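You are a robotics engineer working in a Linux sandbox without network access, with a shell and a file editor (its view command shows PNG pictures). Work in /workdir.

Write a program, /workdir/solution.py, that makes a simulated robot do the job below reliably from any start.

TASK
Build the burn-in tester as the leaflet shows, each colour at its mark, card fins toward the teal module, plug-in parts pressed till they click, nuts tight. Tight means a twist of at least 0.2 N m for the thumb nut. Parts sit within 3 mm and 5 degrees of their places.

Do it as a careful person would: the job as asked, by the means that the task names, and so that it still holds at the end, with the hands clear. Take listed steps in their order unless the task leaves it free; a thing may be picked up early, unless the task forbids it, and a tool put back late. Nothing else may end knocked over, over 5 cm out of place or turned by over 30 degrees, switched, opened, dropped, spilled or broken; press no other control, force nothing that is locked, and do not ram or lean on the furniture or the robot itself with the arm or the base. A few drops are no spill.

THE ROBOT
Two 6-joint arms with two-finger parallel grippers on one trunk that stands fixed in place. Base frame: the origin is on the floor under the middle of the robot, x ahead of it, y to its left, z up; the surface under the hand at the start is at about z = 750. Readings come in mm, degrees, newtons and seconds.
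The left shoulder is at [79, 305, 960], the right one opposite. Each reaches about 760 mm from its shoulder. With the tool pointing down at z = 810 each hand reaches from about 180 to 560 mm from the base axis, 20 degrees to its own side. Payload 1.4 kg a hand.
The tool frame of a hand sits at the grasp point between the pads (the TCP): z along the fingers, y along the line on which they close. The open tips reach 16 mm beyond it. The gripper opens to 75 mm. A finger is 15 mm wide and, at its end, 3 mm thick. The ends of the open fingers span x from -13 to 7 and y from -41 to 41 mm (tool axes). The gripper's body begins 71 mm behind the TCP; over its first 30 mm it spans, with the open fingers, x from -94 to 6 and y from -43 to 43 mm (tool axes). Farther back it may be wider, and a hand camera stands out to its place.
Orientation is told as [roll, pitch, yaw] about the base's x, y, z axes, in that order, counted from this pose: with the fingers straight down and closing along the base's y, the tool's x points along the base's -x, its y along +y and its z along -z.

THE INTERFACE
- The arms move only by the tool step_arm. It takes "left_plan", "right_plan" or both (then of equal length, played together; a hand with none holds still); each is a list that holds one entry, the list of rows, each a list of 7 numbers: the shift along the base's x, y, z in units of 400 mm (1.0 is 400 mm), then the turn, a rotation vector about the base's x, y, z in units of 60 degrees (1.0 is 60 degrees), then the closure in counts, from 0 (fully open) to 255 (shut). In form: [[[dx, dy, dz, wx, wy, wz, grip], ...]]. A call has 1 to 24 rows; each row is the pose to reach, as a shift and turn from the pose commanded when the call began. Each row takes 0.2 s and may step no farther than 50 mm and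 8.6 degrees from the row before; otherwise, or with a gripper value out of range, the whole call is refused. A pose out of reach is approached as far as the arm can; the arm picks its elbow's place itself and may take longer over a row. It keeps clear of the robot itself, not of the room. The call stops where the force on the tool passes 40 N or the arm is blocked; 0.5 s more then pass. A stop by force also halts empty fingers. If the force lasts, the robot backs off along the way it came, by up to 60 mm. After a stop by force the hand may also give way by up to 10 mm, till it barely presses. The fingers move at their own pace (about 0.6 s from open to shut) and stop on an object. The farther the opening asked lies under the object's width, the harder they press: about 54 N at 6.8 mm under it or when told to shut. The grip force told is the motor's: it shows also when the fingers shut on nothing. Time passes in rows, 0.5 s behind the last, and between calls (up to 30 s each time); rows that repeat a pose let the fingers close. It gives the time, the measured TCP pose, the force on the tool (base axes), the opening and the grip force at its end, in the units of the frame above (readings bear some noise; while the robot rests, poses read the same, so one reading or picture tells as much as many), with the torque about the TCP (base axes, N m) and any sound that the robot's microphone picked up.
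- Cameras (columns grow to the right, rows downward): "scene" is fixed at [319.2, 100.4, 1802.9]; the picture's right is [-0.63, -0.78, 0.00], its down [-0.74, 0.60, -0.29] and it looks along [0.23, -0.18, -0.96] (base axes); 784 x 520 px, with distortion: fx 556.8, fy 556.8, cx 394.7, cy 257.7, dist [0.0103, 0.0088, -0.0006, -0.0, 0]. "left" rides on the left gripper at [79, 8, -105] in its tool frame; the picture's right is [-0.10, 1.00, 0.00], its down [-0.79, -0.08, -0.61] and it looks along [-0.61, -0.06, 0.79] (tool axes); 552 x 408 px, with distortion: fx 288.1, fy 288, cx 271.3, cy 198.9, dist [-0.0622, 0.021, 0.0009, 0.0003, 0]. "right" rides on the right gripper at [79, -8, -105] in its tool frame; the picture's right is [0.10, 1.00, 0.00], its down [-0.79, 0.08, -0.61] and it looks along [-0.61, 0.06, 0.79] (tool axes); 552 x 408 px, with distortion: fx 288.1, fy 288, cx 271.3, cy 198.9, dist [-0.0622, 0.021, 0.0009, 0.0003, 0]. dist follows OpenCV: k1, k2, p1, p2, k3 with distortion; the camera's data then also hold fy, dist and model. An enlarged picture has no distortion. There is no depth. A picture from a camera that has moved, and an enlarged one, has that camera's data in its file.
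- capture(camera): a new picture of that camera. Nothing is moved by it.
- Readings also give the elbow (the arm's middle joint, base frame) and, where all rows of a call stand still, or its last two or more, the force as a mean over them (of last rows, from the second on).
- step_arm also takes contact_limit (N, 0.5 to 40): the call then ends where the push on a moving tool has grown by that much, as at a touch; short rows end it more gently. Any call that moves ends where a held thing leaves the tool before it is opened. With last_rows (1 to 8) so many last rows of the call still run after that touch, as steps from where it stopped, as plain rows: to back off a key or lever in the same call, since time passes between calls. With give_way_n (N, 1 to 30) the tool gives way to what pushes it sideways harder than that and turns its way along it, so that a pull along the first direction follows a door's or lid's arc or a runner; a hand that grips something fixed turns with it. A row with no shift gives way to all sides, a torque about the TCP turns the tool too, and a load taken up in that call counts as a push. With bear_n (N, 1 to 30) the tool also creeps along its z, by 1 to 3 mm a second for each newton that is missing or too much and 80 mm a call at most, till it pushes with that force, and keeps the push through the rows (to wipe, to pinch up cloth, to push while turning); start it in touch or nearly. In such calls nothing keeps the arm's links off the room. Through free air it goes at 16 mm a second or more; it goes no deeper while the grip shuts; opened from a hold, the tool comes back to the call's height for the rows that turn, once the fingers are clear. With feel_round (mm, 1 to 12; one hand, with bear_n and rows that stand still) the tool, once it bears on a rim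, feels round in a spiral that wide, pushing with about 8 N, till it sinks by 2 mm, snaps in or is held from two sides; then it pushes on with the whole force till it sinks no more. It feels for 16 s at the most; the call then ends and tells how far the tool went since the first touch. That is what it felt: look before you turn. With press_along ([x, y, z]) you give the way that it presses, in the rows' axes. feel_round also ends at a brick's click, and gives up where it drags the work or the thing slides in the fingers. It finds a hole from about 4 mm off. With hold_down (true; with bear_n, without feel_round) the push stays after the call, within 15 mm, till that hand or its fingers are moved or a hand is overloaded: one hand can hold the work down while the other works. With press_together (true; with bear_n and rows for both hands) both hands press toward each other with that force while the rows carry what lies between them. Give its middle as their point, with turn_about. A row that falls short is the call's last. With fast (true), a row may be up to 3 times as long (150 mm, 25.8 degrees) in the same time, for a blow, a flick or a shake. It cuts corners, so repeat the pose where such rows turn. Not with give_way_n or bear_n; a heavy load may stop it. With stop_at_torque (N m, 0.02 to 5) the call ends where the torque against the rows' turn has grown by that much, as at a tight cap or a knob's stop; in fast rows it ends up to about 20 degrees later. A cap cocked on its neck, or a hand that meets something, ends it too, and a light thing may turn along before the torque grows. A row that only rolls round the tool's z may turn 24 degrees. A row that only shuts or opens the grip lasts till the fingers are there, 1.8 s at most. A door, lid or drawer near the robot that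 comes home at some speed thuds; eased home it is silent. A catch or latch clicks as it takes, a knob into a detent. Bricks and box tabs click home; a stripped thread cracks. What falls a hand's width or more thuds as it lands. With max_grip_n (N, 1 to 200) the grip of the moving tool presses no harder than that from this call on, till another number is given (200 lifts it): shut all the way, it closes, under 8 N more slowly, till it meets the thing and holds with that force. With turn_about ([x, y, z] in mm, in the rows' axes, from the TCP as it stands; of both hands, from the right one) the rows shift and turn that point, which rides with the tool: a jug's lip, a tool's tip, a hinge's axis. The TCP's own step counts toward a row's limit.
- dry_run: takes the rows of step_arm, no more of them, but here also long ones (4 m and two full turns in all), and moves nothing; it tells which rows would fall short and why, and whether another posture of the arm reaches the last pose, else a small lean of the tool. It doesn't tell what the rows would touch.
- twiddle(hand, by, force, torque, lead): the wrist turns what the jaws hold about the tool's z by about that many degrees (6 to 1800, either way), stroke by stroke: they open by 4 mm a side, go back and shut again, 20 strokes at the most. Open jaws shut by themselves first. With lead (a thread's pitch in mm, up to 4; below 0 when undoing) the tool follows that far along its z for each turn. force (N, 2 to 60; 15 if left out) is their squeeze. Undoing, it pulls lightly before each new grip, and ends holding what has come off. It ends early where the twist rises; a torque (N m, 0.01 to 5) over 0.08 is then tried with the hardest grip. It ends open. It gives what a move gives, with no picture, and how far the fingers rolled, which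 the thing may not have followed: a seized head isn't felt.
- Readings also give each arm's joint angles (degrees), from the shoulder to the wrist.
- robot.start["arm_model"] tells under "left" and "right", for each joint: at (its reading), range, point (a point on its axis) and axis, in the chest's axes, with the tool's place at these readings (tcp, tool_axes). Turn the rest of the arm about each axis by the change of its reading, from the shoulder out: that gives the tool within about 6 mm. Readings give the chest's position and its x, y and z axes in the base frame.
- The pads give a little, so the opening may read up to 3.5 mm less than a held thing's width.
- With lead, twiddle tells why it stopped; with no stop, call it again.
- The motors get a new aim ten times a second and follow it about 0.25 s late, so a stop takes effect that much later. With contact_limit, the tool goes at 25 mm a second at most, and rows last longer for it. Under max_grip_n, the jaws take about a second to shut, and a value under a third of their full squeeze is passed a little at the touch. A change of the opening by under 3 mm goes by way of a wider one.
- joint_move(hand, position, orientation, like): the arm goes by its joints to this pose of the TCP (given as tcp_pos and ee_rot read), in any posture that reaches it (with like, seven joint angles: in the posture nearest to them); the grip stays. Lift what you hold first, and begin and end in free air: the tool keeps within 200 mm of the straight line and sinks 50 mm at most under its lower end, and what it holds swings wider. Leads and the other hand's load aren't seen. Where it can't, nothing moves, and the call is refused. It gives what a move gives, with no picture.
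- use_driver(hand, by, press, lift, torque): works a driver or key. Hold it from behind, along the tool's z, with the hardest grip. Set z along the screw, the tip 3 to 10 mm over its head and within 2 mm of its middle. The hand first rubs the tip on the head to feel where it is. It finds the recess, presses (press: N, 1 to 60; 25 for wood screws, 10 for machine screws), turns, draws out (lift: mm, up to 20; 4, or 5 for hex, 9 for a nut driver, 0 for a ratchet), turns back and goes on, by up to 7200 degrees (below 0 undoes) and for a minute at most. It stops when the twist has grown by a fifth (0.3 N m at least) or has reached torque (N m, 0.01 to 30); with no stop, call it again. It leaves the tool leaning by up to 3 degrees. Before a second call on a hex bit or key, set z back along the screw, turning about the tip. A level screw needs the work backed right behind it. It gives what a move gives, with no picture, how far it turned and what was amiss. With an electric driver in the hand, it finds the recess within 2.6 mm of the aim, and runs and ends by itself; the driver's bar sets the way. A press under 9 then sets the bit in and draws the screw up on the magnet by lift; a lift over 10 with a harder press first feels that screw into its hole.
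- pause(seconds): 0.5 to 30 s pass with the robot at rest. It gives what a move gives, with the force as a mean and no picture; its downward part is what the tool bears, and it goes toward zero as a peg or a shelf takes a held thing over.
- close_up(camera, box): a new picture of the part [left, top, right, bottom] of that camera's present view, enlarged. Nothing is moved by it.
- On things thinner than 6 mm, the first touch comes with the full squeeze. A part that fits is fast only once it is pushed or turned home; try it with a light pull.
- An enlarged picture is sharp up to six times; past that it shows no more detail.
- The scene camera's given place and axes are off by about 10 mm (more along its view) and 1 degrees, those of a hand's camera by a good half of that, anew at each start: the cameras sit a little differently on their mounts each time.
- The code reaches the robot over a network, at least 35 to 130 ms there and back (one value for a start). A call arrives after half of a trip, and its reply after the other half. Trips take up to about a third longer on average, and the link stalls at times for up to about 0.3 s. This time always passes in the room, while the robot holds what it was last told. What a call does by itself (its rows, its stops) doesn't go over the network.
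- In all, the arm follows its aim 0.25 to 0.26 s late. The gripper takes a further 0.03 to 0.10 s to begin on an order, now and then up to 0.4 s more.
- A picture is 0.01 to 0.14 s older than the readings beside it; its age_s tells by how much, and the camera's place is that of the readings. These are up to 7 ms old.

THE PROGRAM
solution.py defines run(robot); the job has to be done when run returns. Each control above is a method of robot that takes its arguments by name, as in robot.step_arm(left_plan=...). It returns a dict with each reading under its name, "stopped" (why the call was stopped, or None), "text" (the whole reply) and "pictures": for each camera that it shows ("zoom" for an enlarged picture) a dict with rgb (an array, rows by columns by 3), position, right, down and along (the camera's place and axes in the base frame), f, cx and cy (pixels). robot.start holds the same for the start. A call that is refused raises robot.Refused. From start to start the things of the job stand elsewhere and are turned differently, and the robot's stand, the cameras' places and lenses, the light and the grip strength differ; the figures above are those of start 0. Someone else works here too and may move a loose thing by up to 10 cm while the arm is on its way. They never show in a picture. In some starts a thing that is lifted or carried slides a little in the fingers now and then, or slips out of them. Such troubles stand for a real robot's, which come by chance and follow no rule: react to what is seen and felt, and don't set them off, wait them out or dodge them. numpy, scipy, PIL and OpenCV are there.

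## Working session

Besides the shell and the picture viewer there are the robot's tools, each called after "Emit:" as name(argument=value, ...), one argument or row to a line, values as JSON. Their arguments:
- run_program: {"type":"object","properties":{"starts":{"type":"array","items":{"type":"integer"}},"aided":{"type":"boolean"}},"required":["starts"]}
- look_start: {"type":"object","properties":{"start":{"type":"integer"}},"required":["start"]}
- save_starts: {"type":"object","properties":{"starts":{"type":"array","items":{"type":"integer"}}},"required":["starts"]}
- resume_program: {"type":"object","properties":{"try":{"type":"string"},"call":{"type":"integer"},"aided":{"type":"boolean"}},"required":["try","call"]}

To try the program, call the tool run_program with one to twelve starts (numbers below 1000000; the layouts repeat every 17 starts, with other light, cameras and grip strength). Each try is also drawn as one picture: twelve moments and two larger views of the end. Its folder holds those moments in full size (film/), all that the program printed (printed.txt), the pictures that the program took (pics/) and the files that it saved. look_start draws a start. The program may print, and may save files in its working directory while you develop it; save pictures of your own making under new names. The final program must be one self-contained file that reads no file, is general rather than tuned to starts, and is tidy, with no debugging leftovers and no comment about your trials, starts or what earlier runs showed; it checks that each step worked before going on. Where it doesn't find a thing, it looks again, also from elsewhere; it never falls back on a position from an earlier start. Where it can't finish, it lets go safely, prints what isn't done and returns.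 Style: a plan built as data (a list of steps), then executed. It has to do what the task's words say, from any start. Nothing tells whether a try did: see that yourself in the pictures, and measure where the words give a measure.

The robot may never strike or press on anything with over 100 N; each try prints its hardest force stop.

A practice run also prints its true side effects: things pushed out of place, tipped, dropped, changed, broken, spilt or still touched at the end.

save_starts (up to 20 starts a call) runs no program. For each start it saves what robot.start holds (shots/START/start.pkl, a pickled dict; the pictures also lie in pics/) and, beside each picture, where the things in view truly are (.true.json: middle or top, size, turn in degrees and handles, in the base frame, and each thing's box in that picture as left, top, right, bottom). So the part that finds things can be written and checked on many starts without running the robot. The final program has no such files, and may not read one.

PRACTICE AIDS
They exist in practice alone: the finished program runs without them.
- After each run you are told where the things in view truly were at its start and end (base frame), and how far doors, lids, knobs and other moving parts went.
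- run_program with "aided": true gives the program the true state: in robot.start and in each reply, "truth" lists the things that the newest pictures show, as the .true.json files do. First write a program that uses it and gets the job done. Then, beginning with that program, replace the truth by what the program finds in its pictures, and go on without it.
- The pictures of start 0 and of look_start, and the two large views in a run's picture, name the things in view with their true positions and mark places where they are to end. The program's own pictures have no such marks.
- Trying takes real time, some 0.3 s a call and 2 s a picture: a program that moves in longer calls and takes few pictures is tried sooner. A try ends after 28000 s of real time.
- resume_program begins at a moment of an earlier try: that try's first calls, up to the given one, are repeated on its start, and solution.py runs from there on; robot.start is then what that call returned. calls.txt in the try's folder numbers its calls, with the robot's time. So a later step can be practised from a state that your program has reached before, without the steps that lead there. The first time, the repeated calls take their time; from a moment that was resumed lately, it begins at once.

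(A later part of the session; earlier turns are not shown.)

```bash
cd /workdir; cat src/g_parts.py src/h_cell.py src/i_plan.py
```

```text
# ---------------------------------------------------------------- things, grips and seats

PRESSES = (9, 15, 21)  # N, one after the other till a part clicks
TILTS = (0, 6, 12, 18, 21, 24, 30, 35, 40, 44, 48, 51, 54)

# yaw of the closing line from the thing's y, height of the gripped point, width there, spare opening, cost,
# how far the tips reach past the point, and by how much the closing line may slope or stand askew
Grip = namedtuple('Grip', 'yaw height width spare cost depth cants swivels', defaults=(0, 8, (0,), (0,)))

# the colours by which a thing is spotted (None: its own), the width and height of that patch,
# its reach from the thing's middle and how well the colours have to match
Cue = namedtuple('Cue', 'looks width height slack least', defaults=(0.55,))

# entry is how far above its seat a part first meets the chassis, lies are the turns in which it rests on a table,
# rescues are the grips that take it from any side once it has fallen, and twins are the turns that leave it looking the same
UP, SIDE, END, OVER, ROUND = (0, 0, 0), (90, 0, 0), (0, 90, 0), (180, 0, 0), (0, 0, 180)
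Kind = namedtuple('Kind', 'cue entry grips lies rescues twins', defaults=(0, (), (), (), [ROUND]))
KINDS = {
    'chassis': Kind(Cue(['pcb'], 150, 14, 60, 0.4)),
    'card rack': Kind(Cue(['dark'], 60, 20, 70, 0.6)),
    'fan tray': Kind(Cue(['dark'], 45, 30, 70, 0.6)),
    'fuse strip': Kind(Cue(['dark'], 30, 5, 80, 0.6), 0, [Grip(90, 9, 8.6, 14, 0, 4)]),
    'bar rest': Kind(Cue(['dark', 'grey'], 30, 15, 80, 0.6)),
    'module': Kind(Cue(None, 24, 20, 14), 5.5, [Grip(0, 16, 30, 16), Grip(90, 16, 52, 14, 12)],
                   (UP, SIDE, END, OVER), [Grip(0, 16, 30, 16, 30, 5), Grip(90, 16, 52, 14, 30, 5)]),
    'relay': Kind(Cue(None, 24, 28, 14), 5.5, [Grip(0, 22, 28, 16), Grip(90, 22, 21, 16)],
                  (UP, SIDE, END, OVER), [Grip(0, 21, 28, 16, 30, 5), Grip(90, 21, 21, 16, 30, 5)]),
    'fan': Kind(Cue(None, 30, 30, 30), 16, [Grip(0, 50, 60, 13), Grip(0, 57, 60, 13, 14), Grip(90, 50, 15, 16, 15)],
                (UP, END), [Grip(0, 46, 60, 13, 30, 4)],
                [(90, 0, 0), (-90, 0, 0), OVER, ROUND, (0, 180, 0), (0, 127.28, 127.28), (0, 127.28, -127.28)]),
    'card': Kind(Cue(['dark'], 40, 10, 40), 25.8, [Grip(0, 58, 11.7, 12), Grip(90, 62.5, 47.6, 12, 40)],
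                 ((92, 0, 0), (-84.5, 0, 0), OVER), [Grip(90, 58.5, 47.6, 12, 30, 3), Grip(0, 58.5, 11.7, 12, 30, 4)], []),
    'fuse': Kind(Cue(None, 10, 5, 14), 7.5, [Grip(90, 21, 5.1, 12), Grip(0, 21, 18.8, 10, 25)],
                 (END, OVER), [Grip(0, 14, 18.8, 10, 30, 1), Grip(90, 14, 5.1, 12, 30, 3)]),
    'bar': Kind(Cue(None, 22, 9, 80), 19.4, [Grip(90, 9.5, 22, 16), Grip(90, 4.5, 23, 7, 0, 6.5, (-21, -19, -16, 16, 19, 21)),
                                             Grip(90, 4.5, 23, 7, 40, 6.5, (-35, -31, -27, -24, 24, 27, 31, 35))],
                (UP,), [Grip(90, 8.5, 22, 14, 20, 4.5, (0,), (0, -15, 15, -25, 25, -35, 35, -45, 45))], [OVER]),
    'nut': Kind(Cue(None, 24, 10, 14), 10.4, [Grip(0, 9, 24.5, 14, 0, 6, (0, -10, 10))],
                (UP, END, OVER), [Grip(0, 8.5, 24.5, 14, 30, 4)], [Z * yaw for yaw in range(3, 360, 3)])}


class Thing:
    """A rigid thing and where it is believed to be; slot is its pose in the frame of its holder, if it has one."""

    def __init__(self, kind, shape, holder=None, slot=(0, 0, 0)):
        self.kind, self.shape, self.pose, self.holder, self.slot = kind, shape, None, holder, pose(slot)
        self.cue, self.entry, self.grips, lies, self.rescues, self.twins = KINDS[kind]
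        self.paint, self.strokes, self.misses = PAINTS[shape.paint[0]], 0, 0
        self.name = f'{self.paint} {kind}' if kind in KIT_PAINTS else kind
        self.turns, self.tilts = (range(0, 180, 15), (0,)) if kind == 'nut' else ((0,), TILTS)
        self.loose = kind in ('card', 'fuse')  # it stands only in a slot, and has some play there
        self.core = (shape.lo[0] + shape.hi[0]) / 2.0
        self.lies = [self.grounded(pose(-rot(lie) @ shape.middle, rot(lie)), 0) for lie in lies]
        self.astray, self.traces = False, []  # whether it may lie anyhow, and where it has been of late

    @property
    def body(self):
        return self.shape, self.pose

    def corners(self, margin=0.0):
        return apply(self.pose, self.shape.middle + CUBE * ((self.shape.high - self.shape.low) / 2 + margin))

    def leave(self, place, lost=False):
        """Notes that the part has left a place; lost says that it may now lie anyhow near there."""
        self.traces = [apply(place, self.shape.middle)[:2], *self.traces[:1]]
        self.pose, self.holder, self.astray = None, None, self.astray or lost

    def grounded(self, place, floor=TABLE):
        return shifted(place, Z * (floor - apply(place, self.shape.points)[:, 2].min()))

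    def settled(self, place, within=6.0):
        """The pose without the slight lean that it shows against standing or against one of the lies."""
        up = max((place[:3, :3] @ lie[2, :3] for lie in (np.eye(4), *self.lies)), key=itemgetter(2))
        lean = np.degrees(np.cross(up, Z))
        turn = rot(lean * (norm(lean) < within and up[2] > 0)) @ place[:3, :3]
        return pose(apply(place, self.core) - turn @ self.core, turn)

    def handiest(self, place):
        """Of the poses that look the same, the one that is nearest to a lie and best to grip."""
        def merit(p):
            return 9 * max(p[2, :3] @ lie[2, :3] for lie in self.lies) - abs(p[2, 1]) + 0.3 * abs(p[1, 1]) - 0.1 * p[0, 2]

        return max((place @ pose(self.core, rot(twin)) @ pose(-self.core) for twin in (UP, *self.twins)), key=merit)


def make_kit():
    """The chassis, the holders and the parts, in the order in which they are looked for."""
    rack, tray = Thing('card rack', rack_shape()), Thing('fan tray', fan_tray_shape())
    strip, rest = Thing('fuse strip', fuse_strip_shape()), Thing('bar rest', bar_rest_shape())
    kit = [Thing('chassis', chassis_shape(KIT_PAINTS)), rack, tray, strip, rest, Thing('bar', bar_shape(), rest, (0, 0, 12))]
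    kit += [Thing('card', card_shape(paint), rack, (0, 64 - 32 * k, 4)) for k, paint in enumerate(KIT_PAINTS['card'])]
    kit += [Thing('fuse', fuse_shape(paint), strip, (0, 72 - 36 * k, 4)) for k, paint in enumerate(KIT_PAINTS['fuse'])]
    kit += [Thing('module', module_shape(paint)) for paint in KIT_PAINTS['module']]
    for y in (48, -48):
        kit += [Thing('fan', fan_shape(), tray, (0, y, 4)), Thing('relay', relay_shape()), Thing('nut', nut_shape())]
    return kit


# the seats of each kind of part in the chassis' frame, from +y to -y, the kinds in the leaflet's order
SEATS = {'module': [(-45, y, PCB) for y in (106, -106)], 'relay': [(58, y, PCB) for y in (106, -106)],
         'fan': [(71, y, PCB) for y in (36, -36)], 'card': [(12, y, PCB + 1.4) for y in ROW],
         'fuse': [(-57.7, y, PCB + 0.4) for y in ROW], 'bar': [(12, 0, POST_TOP)],
         'nut': [(*post, POST_TOP + 9) for post in POSTS]}


# ---------------------------------------------------------------- the two arms, the cameras and the chassis

PARKED = {'left': pose((200, 400, 960), aim(10, 0)), 'right': pose((200, -360, 960), aim(-10, 0))}


class Cell:
    """Keeps the arms' errors and the chassis' place in one Kalman filter, fed by the hand cameras."""

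    def __init__(self, robot):
        self.robot = robot
        self.arms = {side: Arm(robot, side) for side in ('left', 'right')}
        self.things, self.marks, self.walls, self.front = make_kit(), dict(KIT_PAINTS), [], 0.0
        self.chassis = self.things[0]
        self.covariance = np.diag(np.r_[ERROR_SPREAD, ERROR_SPREAD, 15, 15, 1.5] ** 2)
        self.scene = View(robot.start['pictures']['scene'])
        self.given_scene = self.scene.pose

    def of_kind(self, kind):
        return [thing for thing in self.things if thing.kind == kind]

    def contents(self, holder):
        return [thing for thing in self.things if thing.holder is holder]

    def put(self, thing, place):
        """Notes where a thing is, and with it what stands in it."""
        thing.pose = place
        for part in self.contents(thing):
            part.pose = place @ part.slot

    def bodies(self, *left_out):
        return [t.body for t in self.things if t.pose is not None and t not in left_out]

    def obstacles(self, *left_out):
        return self.bodies(*left_out) + self.walls

    def park(self, *working):
        """Takes the arms out of the way, but for the working ones."""
        for side, arm in self.arms.items():
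            if arm not in working and norm(between(arm.pose, PARKED[side])[:3]) > 50:
                arm.travel(PARKED[side])

    def overview(self, points=None, zoom=6.0):
        """A picture from the scene camera, enlarged round the points, with the arms blanked out."""
        view = View(self.robot.capture(camera='scene')['pictures']['scene'] if points is None
                    else enlarge(self.robot, 'scene', self.scene, points, zoom))
        view.pose = self.scene.pose @ inv(self.given_scene) @ view.pose
        view.blank([piece for arm in self.arms.values() for piece in arm.outlines()])
        return view

    def loosen_chassis(self, shift, turn):
        self.covariance[-3:, -3:] += np.diag(np.square([shift, shift, turn]))

    def sight_chassis(self, arm, view):
        """Fits the chassis in a hand picture and updates the filter; the view's pose follows."""
        own = np.arange(24) + 24 * (arm.side == 'right')
        kept = np.ones(len(self.covariance))
        kept[own[SLACK]] = np.exp(-arm.travelled / 120) * (0.8 if arm.travelled > 1 else 1)
        self.covariance *= np.outer(kept, kept)
        self.covariance[own[SLACK], own[SLACK]] += (1 - kept[own[SLACK]] ** 2) * ERROR_SPREAD[SLACK] ** 2
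        arm.errors[SLACK] *= kept[own[SLACK]]
        arm.travelled, view.pose = 0.0, arm.pose @ arm.camera

        others = self.bodies(self.chassis) + ([(arm.held.shape, arm.pose @ arm.in_hand)] if arm.held else [])
        place = self.chassis.pose
        model = np.zeros((6, len(kept)))
        model[:, own], model[[0, 1, 5], [-3, -2, -1]] = -arm.sensitivity(place[:3, 3]), 1
        for slid in (0.0, 8.0):
            covariance = self.covariance + np.diag(np.r_[np.zeros(48), slid, slid, slid / 4] ** 2)
            expected = model @ covariance @ model.T
            fit = search_shape([view], self.chassis.shape, place, expected, others, good=0.7, tries=8)
            if fit.share < 0.55 or fit.count < 80:
                log(arm.side, 'chassis FAILED', fit.share, fit.count, between(place, fit.pose))
                continue
            noise = np.linalg.inv(fit.information + 1e-4 * np.eye(6)) + np.diag(np.square([0.15] * 3 + [0.06] * 3))
            surprise = between(place, fit.pose) @ np.linalg.solve(expected + noise, between(place, fit.pose))
            log(arm.side, 'chassis', fit.share, fit.count, between(place, fit.pose), surprise)
            if surprise < (80 if slid else 30):
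                break
        else:
            return False
        self.covariance = covariance
        seen = inv(view.pose) @ fit.pose
        start, change = (np.r_[self.arms['left'].errors, self.arms['right'].errors, place[:2, 3], yaw_of(place)],
                         np.zeros(len(kept)))
        for _ in range(3):
            model[:, own] = -arm.sensitivity(self.chassis.pose[:3, 3])
            gain = self.covariance @ model.T @ np.linalg.inv(model @ self.covariance @ model.T + noise)
            change = gain @ (between(self.chassis.pose, view.pose @ seen) + model @ change)
            state = start + change
            self.arms['left'].errors, self.arms['right'].errors = state[:24], state[24:48]
            self.put(self.chassis, flat(*state[48:]))
            view.pose = arm.pose @ arm.camera
        self.covariance -= gain @ model @ self.covariance
        self.covariance = (self.covariance + self.covariance.T) / 2
        return True


# ---------------------------------------------------------------- choosing grasps

STANDOFF = 55.0
DRAG = 65.0
PINCH = Grip(0, 8.4, 10, 8, 0, -6, (-64, 64))
WORK_X, WORK_Y = 398.0, -45.0  # where the chassis has to stand for upright hands to reach both studs
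STEEP_TILTS = (*range(0, 30, 6), *range(30, 55), 58, 62, 66, 70)

# a pose of a part, how far it is lifted from there, by how much the fingers open there at the most,
# how hard it is pressed there and whether the closing line is levelled for it
Station = namedtuple('Station', 'pose lift spare press level', defaults=(25, OPEN, 0, False))


class Grasp:
    """A pose of the tool in the part's frame; level is that pose once the shut fingers have set the part square."""

    def __init__(self, arm, grip, turn, tilt, cant=0.0, swivel=0.0, rough=False):
        self.arm, self.tilt, self.cant, self.width = arm, tilt, cant, grip.width
        self.rough = rough or bool(cant)  # the fingertips may graze what the part lies on
        self.opening = min(OPEN, grip.width + grip.spare + 0.7 * abs(swivel))
        self.pose, self.level = (pose(Z * grip.height, rot(Z * (grip.yaw + turn + yaw)) @ rot(X * slope) @ aim(0, tilt))
                                 @ pose(Z * (grip.depth - TIP)) for slope, yaw in ((cant, swivel), (0, 0)))
        self.cost = grip.cost + abs(cant) + abs(swivel) + (0 if rough else 0.5 * abs(tilt - 12))

    def like(self, other):
        return self.arm is other.arm and norm(rotvec(self.pose @ inv(other.pose))) < 10

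    def suits(self, lie):
        """Whether the gripper clears the table when the part lies on it that way."""
        tool = flat(0, 0, 0, TABLE + 3 * bool(self.cant)) @ lie @ self.level
        return tool[2, 2] < -0.3 and crowding_cost(self.arm, tool, self.opening, [], -1.5) < np.inf


def grasps_of(part, arms, exact=True):
    """The grasps that are good for fitting the part or, if not exact, at least for moving it."""
    grasps = [Grasp(arm, grip, turn + flip, tilt, cant) for arm in arms for grip in part.grips for turn in part.turns
              for flip in (0, 180) for tilt in (part.tilts if exact else STEEP_TILTS)
              for cant in grip.cants if not (exact and cant)]
    if part.astray and (part.loose or not exact):
        tilts = range(-42, 61, 2) if exact or part.kind == 'bar' else range(-180, 180, 2)
        grasps += [Grasp(arm, shallower, flip, tilt, 0, swivel, True) for arm in arms for grip in part.rescues
                   for shallower in (grip, grip._replace(cost=grip.cost + 12, depth=grip.depth - 2))
                   for flip in (0, 180) for tilt in tilts for swivel in grip.swivels]
    return grasps


def reach_cost(arm, tool, station):
    """How hard it is for the arm to get to the tool's pose, to press there and to get away; infinite if it can't."""
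    room = arm.room(tool) if tool[2, 2] < -0.2 else 0
    least = room if room < 3 else min(room, arm.room(shifted(tool, Z * station.lift)), arm.room(tool @ pose(-Z * STANDOFF)))
    if least < (7 if station.press else 3):
        return np.inf
    pressing = arm.room(arm.real(arm.strained(arm.reading_for(tool), -Z * station.press))) if station.press else room
    barred = sum(norm(between(tool, goal) * (1, 1, 1, 6, 6, 6)) < 100 for goal in arm.barred)
    return max(0.0, 35 - room) ** 2 / 25 + 5 * max(0.0, 10 - least) + max(0.0, -pressing) + 60 * barred


def crowding_cost(arm, tool, opening, bodies, least):
    """How near the gripper comes to other things there and on its way there; infinite if it hits them."""
    points = gripper_points(opening, arm.camera)
    tips = points[:, 2] > -12
    near = clearance(apply(tool, points[tips]), bodies)
    if near <= least:
        return np.inf
    far = clearance(np.r_[apply(tool, points[~tips]), apply(tool @ pose(-Z * STANDOFF), points)], bodies)
    return np.inf if far < 1.5 else 3 * max(0.0, 2.5 - near) + 2 * max(0.0, 10 - far) + 10 * max(0.0, 3 - far)


def rank(grasps, stations, bodies):
    """Cost and grasp, cheapest first, of those that work at every station."""
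    queue = [(grasp.cost, k, 0) for k, grasp in enumerate(grasps)]
    heapq.heapify(queue)
    while queue:
        cost, k, checks = heapq.heappop(queue)
        if checks == 2 * len(stations):
            yield cost, grasps[k]
            continue
        grasp, station = grasps[k], stations[checks % len(stations)]
        tool = station.pose @ (grasp.level if station.level else grasp.pose)
        if checks < len(stations):
            cost += reach_cost(grasp.arm, tool, station)
        else:
            opening = min(grasp.opening, grasp.width + station.spare)
            cost += crowding_cost(grasp.arm, tool, opening, bodies, -2.0 if grasp.cant else -1.0 if grasp.rough else 0.3)
        if cost < np.inf:
            heapq.heappush(queue, (cost, k, checks + 1))


def best_grasp(grasps, stations, bodies):
    return next(rank(grasps, stations, bodies), (np.inf, None))


def workable(grasps, stations, bodies, count, lie):
    """The cheapest few grasps, unlike each other, that suit the lie and work at the stations."""
    found = []
    for _, grasp in rank([grasp for grasp in grasps if grasp.suits(lie)], stations, bodies):
        if not any(map(grasp.like, found)):
            found.append(grasp)
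        if len(found) == count:
            break
    return found


def free_spots(cell, part, lie, near):
    """For each spot on the front of the bench, the nearest first, the part's poses in that lie that have room round them."""
    spots, bodies = np.mgrid[290:561:30, -430:351:30].reshape(2, -1).T, cell.obstacles(part)
    outline = apply(lie, part.shape.corners)
    low, high = outline.min(0) - 28, outline.max(0) + 28
    footprint = np.mgrid[low[0]:high[0]:8j, low[1]:high[1]:12j, 10:11].reshape(3, -1).T
    for spot in sorted(spots, key=lambda spot: norm(spot - near)):
        places = [flat(*spot, yaw) for yaw in range(0, 360, 15)]
        yield [place @ lie for place in places if apply(place, footprint)[:, 0].min() > cell.front + 15
               and clearance(apply(place, footprint), bodies) > 8]


def plan_move(cell, part, lie, firsts, seconds, onward):
    """A first grasp and a place where it lays the part in that lie, for one of the second grasps to take it onward."""
    origin, bodies, best = Station(part.pose), cell.obstacles(part), (np.inf, None, None)
    firsts = workable(firsts, [origin], bodies, 4, lie)
    if firsts:
        bases = [grasps[0].arm.chain.base for grasps in (firsts, seconds if onward else firsts)]
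        least = best_grasp(firsts, [origin], bodies)[0] + best_grasp(seconds, onward, bodies)[0] + 30 * part.astray
        for tried, places in enumerate(free_spots(cell, part, lie, np.mean(bases, axis=0) * (0, 1) + (380, 0))):
            for place in places:
                cost, first = best_grasp(firsts, [origin, Station(shifted(place, Z * 3), level=True)], bodies)
                if cost < best[0]:
                    cost += best_grasp(seconds, [Station(place), *onward], bodies)[0]
                    best = min(best, (cost, first, place), key=itemgetter(0))
            if best[0] < least + 5 + tried / 2:
                break
    return best[1:]


def plan_staging(cell, part, arms, goal):
    """A grasp that takes the part and a place to lay it down, from which it reaches the goal in the fewest further moves."""
    movers, bodies = grasps_of(part, cell.arms.values(), False), cell.obstacles(part)
    wanted, onward = grasps_of(part, arms), [goal]
    lies = dict(enumerate(part.lies if part.astray else part.lies[:not part.loose]))
    while wanted:
        reached = []
        for key in list(lies):
            seconds = workable(wanted, onward, bodies, 8, lies[key])
            if seconds:
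                reached.append(lies.pop(key))
                grasp, place = plan_move(cell, part, reached[-1], movers, seconds, onward)
                if grasp:
                    return grasp, place
        wanted, onward = [grasp for grasp in movers if lies and any(map(grasp.suits, reached))], []
    return None, None


def plan_dragging(cell, part):
    """A grasp on the near edge of a nut's rim, with the hand on its side for the sake of reach."""
    grasps = [Grasp(arm, PINCH, turn, 0, cant) for arm in cell.arms.values() for turn in range(0, 360, 4) for cant in PINCH.cants]
    for _, grasp in rank(grasps, [Station(part.pose, 12)], cell.obstacles(part)):
        way = [shifted(part.pose, DRAG * share * grasp.arm.inward(part.pose)) for share in (0.5, 1)]
        if best_grasp([grasp], [Station(place, 12) for place in way], cell.obstacles(part))[1]:
            return grasp
    return None


def find_lane(cell):
    """The least room on the roomiest way that brings the chassis to where both arms can work, and that way."""
    chassis = cell.chassis
    (x, y), yaw = chassis.pose[:2, 3], yaw_of(chassis.pose)
    xs, ys = np.linspace(x, WORK_X, int(abs(x - WORK_X) / 10) + 2), y + np.arange(-120, 121, 4.0)
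    points = np.concatenate([apply(t.pose, t.shape.points[::3]) for t in cell.things
                             if t.pose is not None and chassis not in (t, t.holder)])
    aside = np.abs(points[:, 1] - ys[:, None]) - chassis.shape.high[1]
    room = np.array([np.maximum(np.abs(points[:, 0] - x) - chassis.shape.high[0], aside).min(1) for x in xs])
    penalty = np.maximum(35 - room, 0) ** 2 / 10 + 20 * np.maximum(8 - room, 0) ** 2
    swerve = np.where(np.abs(ys - ys[:, None]) < 13, (ys - ys[:, None]) ** 2 / 8, np.inf)
    cost, origins = np.where(ys == y, 0, np.inf), []
    for row in penalty[1:]:
        origins.append((cost + swerve).argmin(1))
        cost = (cost + swerve).min(1) + row
    columns = [(cost + 4 * penalty[-1] + (ys - WORK_Y) ** 2 / 100).argmin()]
    for origin in origins[:0:-1]:
        columns.insert(0, origin[columns[0]])
    way = [flat(*stop) for stop in zip(xs[1:], ys[columns], np.linspace(yaw, 0, len(columns) + 1)[1:])]
    return room[np.arange(1, len(xs)), columns].min(), way
```

```bash
cd /workdir; cat src/j_survey.py
```

```text
# ---------------------------------------------------------------- finding things on the table

BENCH = np.array([(200, -600), (850, 440)])
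LOOKS = {'pcb': 'pcb', 'black': 'dark', 'card': 'dark', 'teal': 'teal', 'grey': 'grey', 'steel': 'grey',
         'blue': 'blue', 'brass': 'brass', **dict.fromkeys(('purple', 'red', 'orange', 'yellow', 'green'), 'gaudy')}
MISTAKEN = {'navy': ('blue', 'dark', 'grey'), 'black': ('grey',), 'post': ('grey',), 'pcb': ('gaudy', 'teal'), 'teal': ('gaudy',),
            'yellow': ('brass',), 'orange': ('brass',), 'brass': ('gaudy',)}  # what else a paint may pass for
FAIR, SURE = 1.6, 2.3  # how well a fallen part has to match to count as found, and to end the search at once


def colour_maps(view):
    """For each way that a thing can look, how much each pixel of the view looks that way."""
    hue, saturation, value = np.moveaxis(cv2.cvtColor(view.smooth / 255, cv2.COLOR_RGB2HSV), 2, 0)

    def ramp(values, zero, one):
        return np.clip((values - zero) / (one - zero), 0, 1)

    def near(wanted, width):
        return ramp(np.abs(wrap(hue - wanted)), 1.5 * width, width)

    wooden = (near(42, 18) > 0.5) & (saturation > 0.1) & (value > 0.35)
    tint, light = (np.median(channel[wooden]) if wooden.any() else 1.0 for channel in (saturation, value))
    vivid, bright, glare = ramp(saturation, 0.28, 0.45) * ramp(value, 0.1, 0.2), value / light, ramp(value, 0.9, 0.97)
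    maps = {'pcb': near(140, 22) * vivid, 'teal': near(180, 13) * vivid, 'blue': near(225, 14) * ramp(saturation, 0.4, 0.55),
            'gaudy': ramp(saturation - near(42, 18) * (tint - 0.1), 0.2, 0.35) * ramp(bright, 0.35, 0.55) * (1 - near(205, 30)),
            'dark': ramp(bright, 0.6, 0.45) * ramp(saturation * bright, 0.22, 0.14),
            'grey': np.maximum(near(215, 50), ramp(saturation, 0.12, 0.06) * (1 - glare))
            * ramp(saturation, 0.38, 0.28) * ramp(bright, 0.35, 0.5),
            'brass': near(42, 12) * ramp(saturation, tint + 0.1, tint + 0.2) * ramp(bright, 1.0, 0.85)}
    maps['wood'] = near(42, 18) * ramp(saturation + 0.05 * glare, 0.04, 0.1) * ramp(bright, 0.45, 0.65) * (1 - maps['brass'])
    return {name: m.astype(np.float32) for name, m in maps.items()}


def paint_over(view, bodies, corner, size):
    """Which paint (1 + its index) covers each pixel of a window of the view."""
    canvas, solids = np.zeros(size[::-1], np.uint8), []
    ring = np.array([(np.cos(a), np.sin(a), z) for a in np.arange(12) * np.pi / 6 for z in (-1, 1)])
    for shape, place in bodies:
        for lo, hi, axis, paint in zip(shape.lo, shape.hi, shape.axis, shape.paint):
            points = apply(place, (lo + hi) / 2 + (ring if axis == 2 else CUBE) * (hi - lo) / 2)
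            solids.append((points[:, 2].max(), paint, points))
    for _, paint, points in sorted(solids, key=lambda solid: solid[0]):
        outline = cv2.convexHull(np.rint(8 * (view.project(points) - corner)).astype(np.int32))
        cv2.fillConvexPoly(canvas, outline, int(paint) + 1, shift=3)
    return canvas


def match_colours(view, maps, bodies, place, slack):
    """Slides the bodies (given in the frame of place) by up to slack mm to where the colours suit them best."""
    placed = [(shape, place @ offset) for shape, offset in bodies]
    pixels = view.project(np.concatenate([apply(p, shape.corners) for shape, p in placed]))
    scale = view.f / norm(place[:3, 3] - view.pose[:3, 3])
    rim, slack = int(6 * scale) + 1, int(slack * scale) + 1
    corner = pixels.min(0).astype(int) - rim
    size = np.minimum(pixels.max(0).astype(int) + rim + 1 - corner, 2 * view.size)
    canvas = paint_over(view, placed, corner, size)
    halo = cv2.dilate(canvas, np.ones((2 * rim - 1,) * 2, np.uint8)) > 0
    halo &= canvas == 0
    weights = {'wood': 0.4 * halo / max(halo.sum(), 1)}
    for index in np.unique(canvas[canvas > 0]):
        look = LOOKS.get(PAINTS[index - 1])
        if look:
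            weights[look] = weights.get(look, 0) + (canvas == index)
    total = sum(np.sqrt(w.sum()) for look, w in weights.items() if look != 'wood') + 1e-6
    score = 0
    for look, weight in weights.items():
        if look != 'wood':
            weight = np.sqrt(weight.sum()) / total * (weight / weight.sum() - 0.5 * halo / max(halo.sum(), 1))
        window = cv2.warpAffine(maps[look], np.c_[np.eye(2), slack - corner], tuple(map(int, size + 2 * slack)))
        score = score + cv2.matchTemplate(window, weight.astype(np.float32), cv2.TM_CCORR)
    _, best, _, spot = cv2.minMaxLoc(score)
    middle = apply(placed[0][1], placed[0][0].middle)
    return best / 1.4, shifted(place, view.on_plane(view.project(middle) + spot - slack, middle[2])[0] - middle)


def seeds(view, maps, thing, count):
    """Places where a patch like the thing stands out most."""
    looks, width, height = thing.cue[:3]
    scale = view.f / norm(view.pose[:3, 3] - (550, -100, TABLE))
    blur, found = max(0.8, width * scale / 3), []
    image = sum(maps[look] for look in looks or [LOOKS.get(thing.paint, 'grey')])
    image = cv2.GaussianBlur(image, (0, 0), blur) - 0.8 * cv2.blur(image, (int(9 * blur),) * 2)
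    for _ in range(count):
        _, peak, _, spot = cv2.minMaxLoc(image)
        if peak > 0.04:
            cv2.circle(image, spot, int(max(width, 25) * scale), 0, -1)
            found.append(view.on_plane(np.array(spot, float), TABLE + height)[0, :2])
    return found


def bench_maps(view):
    """The colour maps of a whole view, without what lies beyond the bench or is bulkier than the kit's things."""
    maps = colour_maps(view)
    area = np.zeros_like(view.blind)
    corners = view.project([(x, y, TABLE) for x in BENCH[:, 0] for y in BENCH[:, 1]])
    cv2.fillConvexPoly(area, cv2.convexHull(np.clip(corners, -9999, 9999).astype(np.int32)), 1)
    radius = 65 * view.f / norm(view.pose[:3, 3] - (550, -100, TABLE))
    foreign = cv2.blur(maps['wood'] + maps['pcb'], (int(radius / 2),) * 2) < 0.5
    cores = cv2.distanceTransform(foreign.astype(np.uint8), cv2.DIST_L2, 5) > radius
    bulky = cv2.distanceTransform(1 - cores.astype(np.uint8), cv2.DIST_L2, 5) < radius + 2
    return {look: image * (area & ~bulky & (view.blind == 0)) for look, image in maps.items()}


def erase(view, maps, bodies):
    """Takes things that are accounted for out of the maps."""
    covered = cv2.dilate(paint_over(view, bodies, (0, 0), view.size), np.ones((3, 3), np.uint8)) > 0
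    for look, image in maps.items():
        image[covered] = 0.7 * (look == 'wood')


def best_matches(view, maps, bodies, places, slack, count=1):
    """Score and pose of the few best matches that are turned clearly otherwise than each other."""
    found = []
    for score, place in sorted((match_colours(view, maps, bodies, place, slack) for place in places), key=itemgetter(0), reverse=True):
        if len(found) < count and all(norm(rotvec(place @ inv(other))) > 30 for _, other in found):
            found.append((score, place))
    return found


def locate(cell, thing, look, view, maps, spread=(2, 2, 1.5, 0.3, 0.3, 3)):
    """The pose of a thing, with what stands in it, at the likeliest spot that a close-up bears out; and that close-up."""
    bodies = [(thing.shape, np.eye(4))] + [(part.shape, part.slot) for part in cell.contents(thing)]
    shape, cue, before = joined(bodies), thing.cue, 0.0 if thing.pose is None else yaw_of(thing.pose)
    yaws = np.arange(-84, 90, 12) * (thing.kind != 'nut')
    spots = seeds(view, maps, thing, 9)
    options = [best_matches(view, maps, bodies, [flat(*spot, yaw) for yaw in set(yaws)], cue.slack)[0] for spot in spots]
    if thing.pose is not None:
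        score, place = match_colours(view, maps, bodies, thing.pose, 8)
        options.append((score + 0.08, place))
    best = 0.0, None
    for rough, spot in sorted(options, key=itemgetter(0), reverse=True)[:3]:
        if rough < 0.3 or best[0] > rough + 0.55:
            break
        close = look(apply(spot, shape.middle + CUBE * ((shape.high - shape.low) / 2 + 25)))
        turns = set(yaws / 3) if max(shape.high) > 65 else set(yaws) | set(yaws + 6 * yaws.any())
        for score, place in best_matches(close, colour_maps(close), bodies, [turned(spot, yaw) for yaw in turns], 12, 3):
            if score < cue.least or score < best[0] - 0.9:
                break
            fit = search_shape([close], shape, place, scatter(spread), good=0.6, tries=5)
            log('  locate', thing.name, rough, score, fit.share, fit.count, between(flat(0, 0), fit.pose))
            keep('locate ' + thing.name, close, bodies=[(shape, fit.pose)])
            place = turned(fit.pose, 180 * round((before - yaw_of(fit.pose)) / 180))
            best = max(best, (score + fit.share, (place, close)), key=itemgetter(0))
    return best[1] or (None, None)


def best_order(paints, colours):
    """The order of the paints that suits the colours best; colours that are not numbers have no say."""
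    def hue(colour):
        return np.divide(colour, np.sum(colour) + 1.0)

    misfit = {paint: np.nan_to_num([norm(hue(COLOURS[paint]) - hue(c)) for c in colours]) for paint in paints}
    return min(permutations(paints), key=lambda order: sum(misfit[paint][k] for k, paint in enumerate(order)))


def sort_contents(cell, holder, view):
    """Tells by their colours which part stands in which of a holder's slots."""
    parts = cell.contents(holder)
    if len({part.paint for part in parts}) > 1:
        slots = [part.slot for part in parts]
        tops = np.array([apply(part.pose, Z * part.shape.high[2]) for part in parts])
        for slot, paint in zip(slots, best_order([part.paint for part in parts], view.colours(tops, []))):
            part = next(part for part in parts if part.paint == paint)
            parts.remove(part)
            part.slot = slot
        cell.put(holder, holder.pose)


def search(cell, look, things, known):
    """Looks for the things with one camera; gives those that it did not find."""
    view, missing = look(), []
    maps = bench_maps(view)
    keep('whole', view)
    erase(view, maps, [t.body for lead in known for t in (lead, *cell.contents(lead))])
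    for thing in things:
        place, close = locate(cell, thing, look, view, maps)
        if place is None:
            missing.append(thing)
            continue
        level = flat(*place[:2, 3], yaw_of(place) * (thing.kind != 'nut'))
        if thing is not cell.chassis:
            cell.put(thing, level)
            sort_contents(cell, thing, close)
        elif norm(between(thing.pose, level) * (1, 1, 0, 0, 0, 2)) > 7:
            cell.put(thing, level)
            cell.loosen_chassis(5, 1.5)
        erase(view, maps, [t.body for t in (thing, *cell.contents(thing))])
    return missing


def lookouts(cell):
    """Moves the arms to one pose after another from which a hand camera overlooks the bench."""
    for x, y, yaw in ((420, 300, 0), (420, 200, 35), (250, 300, 0), (250, 200, 50)):
        for arm, side in ((cell.arms['right'], -1), (cell.arms['left'], 1)):
            cell.park(arm)
            arm.travel(arm.eased(pose((x, side * y, TABLE + 260), aim(-side * yaw, 0))))
            yield arm


def unexplained(view, maps, bodies):
    """The colour maps, damped wherever the bodies account for a look."""
    canvas = paint_over(view, bodies, (0, 0), view.size)
    rim = np.ones((3 + 2 * int(view.f / norm(view.pose[:3, 3] - (450, 0, TABLE))),) * 2, np.uint8)
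    for look, image in maps.items():
        own = np.isin(canvas, [1 + k for k, paint in enumerate(PAINTS) if look in (LOOKS.get(paint), *MISTAKEN.get(paint, ()))])
        image[cv2.dilate(own.astype(np.uint8), rim) > 0] *= 0.35
    return maps


def likely_spots(cell, part, look):
    """Where a fallen part seems to lie in one camera's view, the likeliest spot first."""
    view, known, bodies = look(), cell.bodies(part), [(part.shape, np.eye(4))]
    maps, reach = unexplained(view, bench_maps(view), known), norm(part.shape.high - part.shape.low) / 2
    keep('whole for ' + part.name, view, others=known)

    def matched(view, maps, spot, step, slack):
        places = [flat(*spot, yaw, TABLE + 5) @ lie for lie in part.lies for yaw in range(0, 360, step)]
        score, place = best_matches(view, maps, bodies, places, slack)[0]
        middle = apply(place, part.shape.middle)
        return score - min(0.25, min(norm(middle[:2] - trace) for trace in part.traces) / 1000), middle

    options = [matched(view, maps, spot, 20, reach) for spot in seeds(view, maps, part, 8) + part.traces]
    found = []
    for _, spot in sorted(options, key=itemgetter(0), reverse=True):
        if len(found) < 4 and all(norm(spot - other) > reach for _, other in found):
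            close = look(spot + CUBE * (reach + 60, reach + 60, 0))
            found.append(matched(close, unexplained(close, colour_maps(close), known), spot[:2], 12, 15))
    log(' spots', part.name, *[x for option in found for x in option])
    return [spot for score, spot in sorted(found, key=itemgetter(0), reverse=True) if score > 0.1]


def crossing(views, points):
    """The point nearest to the lines from each view's camera through its point, and how far it is from them."""
    eyes = [view.pose[:3, 3] for view in views]
    across = [np.eye(3) - np.outer(point - eye, point - eye) / norm(point - eye) ** 2 for eye, point in zip(eyes, points)]
    middle = np.linalg.solve(sum(across) + 1e-3 * np.eye(3), sum((a + 1e-3 * np.eye(3) / 2) @ point for a, point in zip(across, points)))
    return middle, sum(norm(a @ (middle - point)) for a, point in zip(across, points))


def match_anyhow(part, views, spot, known):
    """How well a part that lies anyhow near the spot matches two views, and its pose."""
    shape, reach = part.shape, norm(part.shape.high - part.shape.low) / 2
    maps = [unexplained(view, colour_maps(view), known) for view in views]

    def matched(turn, spot, slack):
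        place = pose(spot, turn) @ pose(-shape.middle)
        scores, places = zip(*(match_colours(view, m, [(shape, np.eye(4))], place, slack) for view, m in zip(views, maps)))
        middle, miss = crossing(views, [apply(place, shape.middle) for place in places])
        return sum(scores) - miss / (4 * reach), turn, middle

    turns = [rot(Z * yaw) @ lie[:3, :3] for lie in part.lies for yaw in range(0, 360, 10)]
    turns += list(Rotation.random(400, random_state=0).as_matrix())
    spot = max((matched(turn, spot, 30) for turn in turns[::9]), key=itemgetter(0))[2]
    leaders, rng = [], np.random.default_rng(0)
    for option in sorted((matched(turn, spot, 5 + reach / 3) for turn in turns), key=itemgetter(0), reverse=True):
        turn = part.handiest(pose(turn=option[1]))
        if all(norm(rotvec(turn @ inv(other))) > 25 for other, _ in leaders):
            leaders.append((turn, option))
        if len(leaders) == 6:
            break
    best = 0.0, None
    for _, option in leaders:
        for spread in np.geomspace(10, 2, 40):
            option = max(option, matched(rot(rng.normal(0, spread, 3)) @ option[1], option[2], 4), key=itemgetter(0))
        score, place = option[0], pose(option[2], option[1]) @ pose(-shape.middle)
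        covariance = scatter((2, 2, 2, 4, 4, 4), place, place @ pose(shape.middle))
        fits = [search_shape([view], shape, place, covariance, known, tries=4) for view in views]
        twist = between(fits[0].pose, fits[1].pose)
        middle = crossing(views, [apply(fit.pose, shape.middle) for fit in fits])[0]
        place = pose(middle, rot(twist[3:] / 2) @ fits[0].pose[:3, :3]) @ pose(-shape.middle)
        unsupported = abs(clearance(apply(place, shape.points), known))
        merit = score + fits[0].share + fits[1].share - norm(twist[3:]) / 50 - min(0.5, max(0.0, unsupported - 2) / 10)
        log('  anyhow', part.name, merit, score, fits[0].share, fits[1].share, twist, between(flat(0, 0), place))
        best = max(best, (merit, place), key=itemgetter(0))
    return best


def examine(cell, part, spot):
    """Looks at a spot from two sides with the nearer hand; gives how well a fallen part matches there, and its pose."""
    arm, views = min(cell.arms.values(), key=lambda arm: norm(spot[:2] - arm.chain.base)), []
    dx, dy = spot[:2] - arm.chain.base
    cell.park(arm)
    arm.opening = OPEN
    for side in (-45, 45):
        turn = aim(np.degrees(np.arctan2(dy, dx)) + side, np.clip((np.hypot(dx, dy) - 420) / 6, 0, 45))
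        arm.travel(arm.raised(pose(spot, turn) @ pose(-Z * 140)))
        views.append(arm.look(spot + CUBE * (20 + norm(part.shape.high - part.shape.low)) * (1, 1, 0.3), 6))
        keep('examine ' + part.name, views[-1], arm, spot=spot, others=cell.bodies(part), truth=getattr(cell.robot, 'truth', None))
    return match_anyhow(part, views, spot, cell.bodies(part))


def recover(cell, part):
    """Finds a part that has fallen or been upset, however it lies."""
    if part.pose is not None:
        part.leave(part.pose, lost=True)
    look, poses, seen, best = cell.overview, lookouts(cell), [], (0.0, None)
    while look and best[0] < FAIR:
        for spot in likely_spots(cell, part, look)[:3]:
            if best[0] < SURE and all(norm(spot - other) > 15 for other in seen):
                best = max(best, examine(cell, part, spot), key=itemgetter(0))
                seen.append(spot)
        look = best[0] < FAIR and next((arm.look for arm in poses), None)
    if best[0] < FAIR:
        raise Trouble(f'the {part.name} is nowhere to be seen')
    part.pose, part.misses = part.settled(part.handiest(best[1])), 0
    log(' FOUND', part.name, best[0], apply(part.pose, part.shape.middle), part.pose[2, :3])
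    cell.park()


def survey(cell):
    """Finds all that is not in a hand or a holder, with the hand cameras where the scene camera fails."""
    cell.park()
    held = [arm.held for arm in cell.arms.values()]
    fallen = [part for part in cell.things if (part.astray or part.misses > 1) and part.holder is not cell.chassis and part not in held]
    things = [thing for thing in cell.things if thing.holder is None and thing not in held + fallen]
    missing = search(cell, cell.overview, things, [])
    poses = lookouts(cell)
    while any(thing.pose is None or thing.grips or cell.contents(thing) for thing in missing):
        arm = next(poses, None)
        if arm is None:
            break
        missing = search(cell, arm.look, missing, [thing for thing in things if thing not in missing])
    for thing in missing:
        if thing.pose is None:
            raise Trouble(f'the {thing.name} is nowhere to be seen')
    for part in fallen:
        recover(cell, part)


def measure_bench(cell):
    """Notes the bench's front edge, and takes its right edge for a wall."""
    view = cell.overview()
    grid = np.moveaxis(np.mgrid[100:800:5, -800:300:5, TABLE:TABLE + 1], 0, -1)[:, :, 0]
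    pixels = view.project(grid).astype(np.float32)
    wood = cv2.remap(colour_maps(view)['wood'] * (view.blind == 0), pixels[..., 0], pixels[..., 1], cv2.INTER_LINEAR) > 0.6
    cell.front, right = grid[np.argmax(wood.mean(1) > 0.15), np.argmax(wood.mean(0) > 0.3), :2]
    cell.walls = [(Shape([box('grey', (0, 1000), (-300, 0), (0, 500))], 100), flat(0, right - 5))]
    cell.arms['right'].wall = right - 5
    log('bench', cell.front, right)


def spot_chassis(cell):
    """The chassis' pose by the scene camera, as far as that camera's place is known."""
    cell.park()
    view = cell.overview()
    seen = locate(cell, cell.chassis, cell.overview, view, bench_maps(view), (6, 6, 12, 0.8, 0.8, 3))[0]
    if seen is None:
        raise Trouble('the chassis is nowhere to be seen')
    return seen


def find_chassis(cell):
    """Finds the chassis, and by it the errors of the arms and the cameras; reads its marks."""
    seen = spot_chassis(cell)
    cell.put(cell.chassis, flat(*seen[:2, 3], yaw_of(seen)))
    cell.loosen_chassis(10, 1)
    colours = {kind: [] for kind in MARKS}
    for arm, side in ((cell.arms['right'], -1), (cell.arms['left'], 1)):
        cell.park(arm)
        sightings = 0
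        for x, y, z, yaw, tilt in ((-190, 110, 140, -35, 5), (-130, 20, 130, 10, 25), (-70, 130, 150, -60, 25)):
            arm.travel(arm.eased(cell.chassis.pose @ pose((x, side * y, z), aim(side * yaw, tilt)), 15))
            if not sightings and not arm.find_fingers():
                continue
            view = arm.look()
            if cell.sight_chassis(arm, view):
                sightings += 1
                for kind, points in MARKS.items():
                    colours[kind].append(view.colours(apply(cell.chassis.pose, points), [cell.chassis.body]))
        if sightings < 2:
            raise Trouble(f'the {arm.side} hand camera does not make out the chassis')
    for kind, samples in colours.items():
        cell.marks[kind] = best_order(KIT_PAINTS[kind], np.ma.median(np.ma.masked_invalid(samples), axis=0).filled(np.nan))
    log('marks', cell.marks)
    cell.chassis.shape = chassis_shape(cell.marks)
    again = spot_chassis(cell)
    if norm(between(seen, again)[:2]) > 6:
        raise Trouble('the chassis has moved')
    cell.scene.pose = cell.chassis.pose @ inv(again) @ cell.scene.pose
    log('chassis', between(flat(0, 0), cell.chassis.pose), between(cell.given_scene, cell.scene.pose))
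```

```bash
cd /workdir; cat src/k_skills.py
```

```text
# ---------------------------------------------------------------- taking and moving things

RESTING = (4, 4, 1.2, 0.4, 0.4, 3)


def inspect(cell, arm, thing):
    """Measures a resting thing with the hand camera; its holder and its neighbours there follow."""
    play_room = (1, 1, 1, 2.5, 2.5, 2.5) if thing.astray else np.multiply((0, 0, 0, 2, 1, 0), thing.loose)
    for margin, doubt in ((16, 1), (45, 3)):
        view = arm.look(thing.corners(margin))
        covariance = scatter(np.multiply(RESTING, (doubt, doubt, 1, 1, 1, doubt))) + scatter(play_room, thing.pose)
        fit = search_shape([view], thing.shape, thing.pose, covariance, cell.bodies(thing))
        log('inspect', thing.name, arm.side, fit.share, fit.count, between(thing.pose, fit.pose))
        keep('inspect ' + thing.name, view, arm, bodies=[(thing.shape, fit.pose)], guess=thing.pose, others=cell.bodies(thing))
        if fit.share > 0.45:
            place = thing.settled(fit.pose, 6 if thing.astray else 30)
            if thing.holder:
                cell.put(thing.holder, shifted(thing.holder.pose, place[:3, 3] - thing.pose[:3, 3]))
            cell.put(thing, place)
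            return
    raise Trouble(f'the {thing.name} is not where it was')


def approach(cell, thing, grasp):
    """Brings the hand before the thing and measures it from there."""
    arm = grasp.arm
    cell.park(arm)
    arm.opening = grasp.opening
    arm.travel(thing.pose @ grasp.pose @ pose(-Z * STANDOFF))
    before = thing.pose
    inspect(cell, arm, thing)
    if norm(between(before, thing.pose) * (1, 1, 0, 0, 0, 1)) > 12:
        raise Trouble(f'the {thing.name} has moved')


def take_hold(cell, thing, grasp):
    arm = grasp.arm
    approach(cell, thing, grasp)
    goal = thing.pose @ grasp.pose
    for back in (30, 20):
        arm.move(goal @ pose(-Z * (back + 10)), goal @ pose(-Z * back), stride=12)
    arm.move(goal, stride=7, free=not grasp.rough)
    log(' at', between(goal, arm.pose), arm.force)
    if norm(between(goal, arm.pose)[:3] * (1, 1, not grasp.rough)) > 1.5:
        arm.settle(goal, 8 * goal[:3, 2], 1.5, 2)
    arm.grip(0, max_grip_n=200)
    if 1 < arm.gap - grasp.width < 5:  # the fingertips have met the holder
        log(' too low', between(goal, arm.pose), arm.gap)
        arm.grip(grasp.opening)
        arm.settle(shifted(goal, Z * 2), -Z * 5, 1.5, 2)
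        arm.grip(0)
    log(' gripped', between(goal, arm.pose), arm.gap)
    if not arm.grips(grasp.width):
        raise Trouble(f'the fingers missed the {thing.name}')


def withdraw(arm, opening):
    """Opens the fingers and draws the hand back along them."""
    arm.grip(min(OPEN, opening))
    arm.move(arm.pose @ pose(-Z * 20), arm.eased(arm.pose @ pose(-Z * STANDOFF), 10), stride=14)


def pick(cell, part, grasp):
    """Takes the part and lifts it clear."""
    arm = grasp.arm
    part.misses += 1
    take_hold(cell, part, grasp)
    slide = (apply(inv(arm.pose) @ part.pose @ grasp.pose, PAD) - PAD) * (1, 0, 1)
    arm.held, arm.grasp, part.misses = part, grasp, 0
    arm.in_hand = arm.gripped = shifted(inv(grasp.level), slide)
    part.leave(part.pose)
    lifted = shifted(arm.pose, Z * 28)
    arm.move(lifted, stride=7, free=False)
    if grasp.cant:  # such a grip is less sure, so the part is brought nearer before it goes higher
        arm.move(shifted(lifted, 70 * arm.inward(lifted)), stride=20)
    log(' lifted', arm.gap)


def measure_held(cell, arm, view):
    """Finds how the part lies in the hand: as it was gripped or, if that fits far worse, as it has slid or turned."""
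    part, pads, guess = arm.held, arm.pose @ pose(PAD), arm.pose @ arm.gripped
    best = Fit(guess)
    for slide, sag, turn, tries in ((0.7, 1.2, 3 if part.astray else 0.4, 4), (2, 4, 0.4, 6), (2, 4, 6, 8)):
        covariance = scatter((slide, 0.3, slide, 0.6, turn, 0.6), guess, pads) + scatter((0, 0, sag, 0, 0, 0))
        fit = search_shape([view], part.shape, guess, covariance, cell.bodies(), 0.8, tries)
        log(' in hand' if slide < 1 else '  loose', fit.share, fit.count, between(arm.gripped, inv(arm.pose) @ fit.pose))
        if slide < 1 or (fit.share > 0.7 and fit.count > 1.3 * best.count):
            best = fit
        if best.share > (0.7 if slide < 1 else 0.5):
            break
    if best.share > 0.45:
        arm.in_hand = inv(arm.pose) @ best.pose
        if norm(between(guess, best.pose)) > 5:
            arm.gripped = arm.in_hand


def let_go(arm, spare):
    """Releases the part where it is."""
    part, part.pose = arm.held, arm.pose @ arm.in_hand
    arm.held = None
    withdraw(arm, arm.grasp.width + spare)


def set_down(cell, arm, place):
    """Puts the part in the hand on the table."""
    part, grasp = arm.held, arm.grasp
    goal = place @ grasp.level
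    arm.travel(shifted(goal, Z * 25), cell.bodies())
    arm.move(shifted(goal, Z * 8), shifted(goal, Z * 1), stride=5, free=False, force=-2 * Z)
    log(' set down', between(goal, arm.pose), arm.force, arm.gap)
    arm.relax()
    let_go(arm, grasp.opening - grasp.width)
    part.pose = part.grounded(part.settled(part.pose, 30))


def drag(cell, nut, grasp):
    """Slips one finger under the rim of a nut that is too far off to be gripped, pinches it and draws it nearer."""
    arm = grasp.arm
    approach(cell, nut, grasp)
    goal, inward = nut.pose @ grasp.pose, arm.inward(nut.pose)
    back = goal[:3, 2] * (-1, -1, 0) / norm(goal[:2, 2])
    arm.move(shifted(goal, 26 * back + 14 * Z), stride=10)
    arm.settle(shifted(goal, 12 * back + 6 * Z), -8 * back - 4 * Z, 2)
    log(' over', between(goal, arm.pose))
    arm.move(shifted(goal, 10 * back), stride=3, free=False, force=-1.5 * Z)
    log(' touch', between(goal, arm.pose), arm.force)
    for beyond in (3, 5.5, 8, 10.5):
        play({arm: arm.commands([shifted(goal, -beyond * back)], 2, bearing=-1.5 * Z)})
        log(' under', between(goal, arm.pose), arm.force)
        if between(goal, arm.pose)[:3] @ back < -0.5:
            break
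    arm.grip(0, max_grip_n=20)
    log(' pinched', between(goal, arm.pose), arm.force, arm.gap)
    if arm.gap < grasp.width - 3.5:
        raise Trouble('the fingers missed the nut')
    end = shifted(goal, DRAG * inward)
    arm.move(shifted(goal, 8 * Z), shifted(end, 8 * Z), shifted(end, 3 * Z), stride=5, free=False)
    log(' drawn', between(end, arm.pose), arm.force, arm.gap)
    arm.grip(grasp.opening + 4)
    arm.move(shifted(end, 12 * back + 2 * Z), stride=3, free=False)
    withdraw(arm, grasp.opening + 4)
    cell.put(nut, shifted(nut.pose, DRAG * inward))


def make_room(cell):
    """Slides the fuse strip aside, by no more than it takes, where it narrows the chassis' way too much."""
    strip = cell.of_kind('fuse strip')[0]
    start, least = strip.pose, find_lane(cell)[0]
    outward = Y * np.sign(start[1, 3] - cell.chassis.pose[1, 3])
    options = []
    for shift in range(10, 36, 5) if least < 6 else ():
        cell.put(strip, shifted(start, shift * outward))
        options.append((min(find_lane(cell)[0], 10) - shift / 100, shift))
    cell.put(strip, start)
    room, shift = max(options, default=(least, 0))
    log('lane', least, room, shift)
    stations = [Station(start), Station(shifted(start, shift * outward))]
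    grasp = room > least + 2 and best_grasp(grasps_of(strip, cell.arms.values()), stations, cell.obstacles(strip, *cell.contents(strip)))[1]
    if grasp:
        take_hold(cell, strip, grasp)
        before = grasp.arm.pose
        grasp.arm.move(shifted(before, shift * outward), stride=5, free=False)
        grasp.arm.relax()
        cell.put(strip, grasp.arm.pose @ inv(before) @ strip.pose)
        withdraw(grasp.arm, grasp.opening)


def haul(cell):
    """Takes the chassis by both posts and draws it along the lane."""
    chassis, holds = cell.chassis, {}
    for arm, (x, y) in zip((cell.arms['left'], cell.arms['right']), POSTS):
        tool = arm.eased(chassis.pose @ pose((x, y, 68), aim(-10 * np.sign(y), 30)))
        holds[arm], arm.opening = inv(chassis.pose) @ tool, 40
        if norm(holds[arm][:2, 3] - (x, y)) > 1:
            raise Trouble('the chassis is out of reach')
        arm.travel(tool @ pose(-Z * 45))
    if not all([cell.sight_chassis(arm, arm.look()) for arm in holds]):
        raise Trouble('the chassis is not where it was')

    def lead(way, **options):
        return move_together({arm: [place @ hold for place in way] for arm, hold in holds.items()}, **options)

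    def hands_off():
        return np.mean([between(chassis.pose @ hold, arm.pose)[:3] for arm, hold in holds.items()], axis=0) * (1, 1, 0)

    way = find_lane(cell)[1]
    lead([chassis.pose], stride=15)
    for arm in holds:
        arm.opening = 0
    lead([chassis.pose], free=False)
    log('gaps', [arm.gap for arm in holds], hands_off())
    if not all(arm.grips(11) for arm in holds):
        raise Trouble('the fingers missed the posts')
    cell.loosen_chassis(6, 2)
    cell.put(chassis, way[-1])
    if lead(way, free=False):
        log('lag', hands_off(), [arm.force for arm in holds])
        lead(steps(way[-1], shifted(way[-1], -hands_off()), 3), free=False)
    play({arm: steps(arm.command, arm.strained(arm.reading, np.zeros(3)), 3) for arm in holds})
    cell.put(chassis, shifted(chassis.pose, hands_off()))
    for arm in holds:
        arm.opening = 40
    play({arm: [arm.command] for arm in holds})
    move_together({arm: [arm.pose @ pose(-Z * 45)] for arm in holds})
    if not all([cell.sight_chassis(arm, arm.look()) for arm in holds]):
        raise Trouble('the chassis did not follow')
    log('chassis', between(flat(0, 0), chassis.pose))


def draw_near(cell):
    """Brings the chassis to where both hands can work on it upright."""
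    if cell.chassis.pose[0, 3] > WORK_X + 10:
        make_room(cell)
        haul(cell)
        survey(cell)
    if cell.chassis.pose[0, 3] > WORK_X + 10:
        raise Trouble('the chassis is still too far off')


def fetch(cell, kind, paint, seat):
    """Gets a part for the seat into a hand that can fit it, by way of a nearer place if need be."""
    parts = [part for part in cell.of_kind(kind) if part.holder is not cell.chassis and paint in (None, part.paint)]
    arms = turning_arms(cell, seat) if kind == 'nut' else list(cell.arms.values())
    for _ in range(6):
        goal = Station(cell.chassis.pose @ seat, parts[0].entry + 25, 7, PRESSES[-1] * (kind not in ('bar', 'nut')))
        cost, grasp, part = min(((*best_grasp(grasps_of(part, arms), [Station(part.pose), goal], cell.obstacles(part)), part)
                                 for part in parts), key=itemgetter(0))
        if grasp:
            log('== ', part.name, grasp.arm.side, grasp.width, grasp.tilt, cost)
            pick(cell, part, grasp)
            return grasp.arm
        parts.sort(key=lambda part: min(norm(part.pose[:2, 3] - arm.chain.base) for arm in cell.arms.values()))
        grasp, place = plan_staging(cell, parts[0], arms, goal)
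        if grasp:
            log('== stage', parts[0].name, grasp.arm.side, grasp.tilt, grasp.cant, between(flat(0, 0), place))
            pick(cell, parts[0], grasp)
            set_down(cell, grasp.arm, place)
            continue
        grasp = kind == 'nut' and parts[0].pose[2, 2] > 0.99 and plan_dragging(cell, parts[0])
        if not grasp:
            break
        log('== drag', parts[0].name, grasp.arm.side, grasp.cant)
        drag(cell, parts[0], grasp)
    raise Trouble(f'no hand can bring a {kind} to its seat')
```

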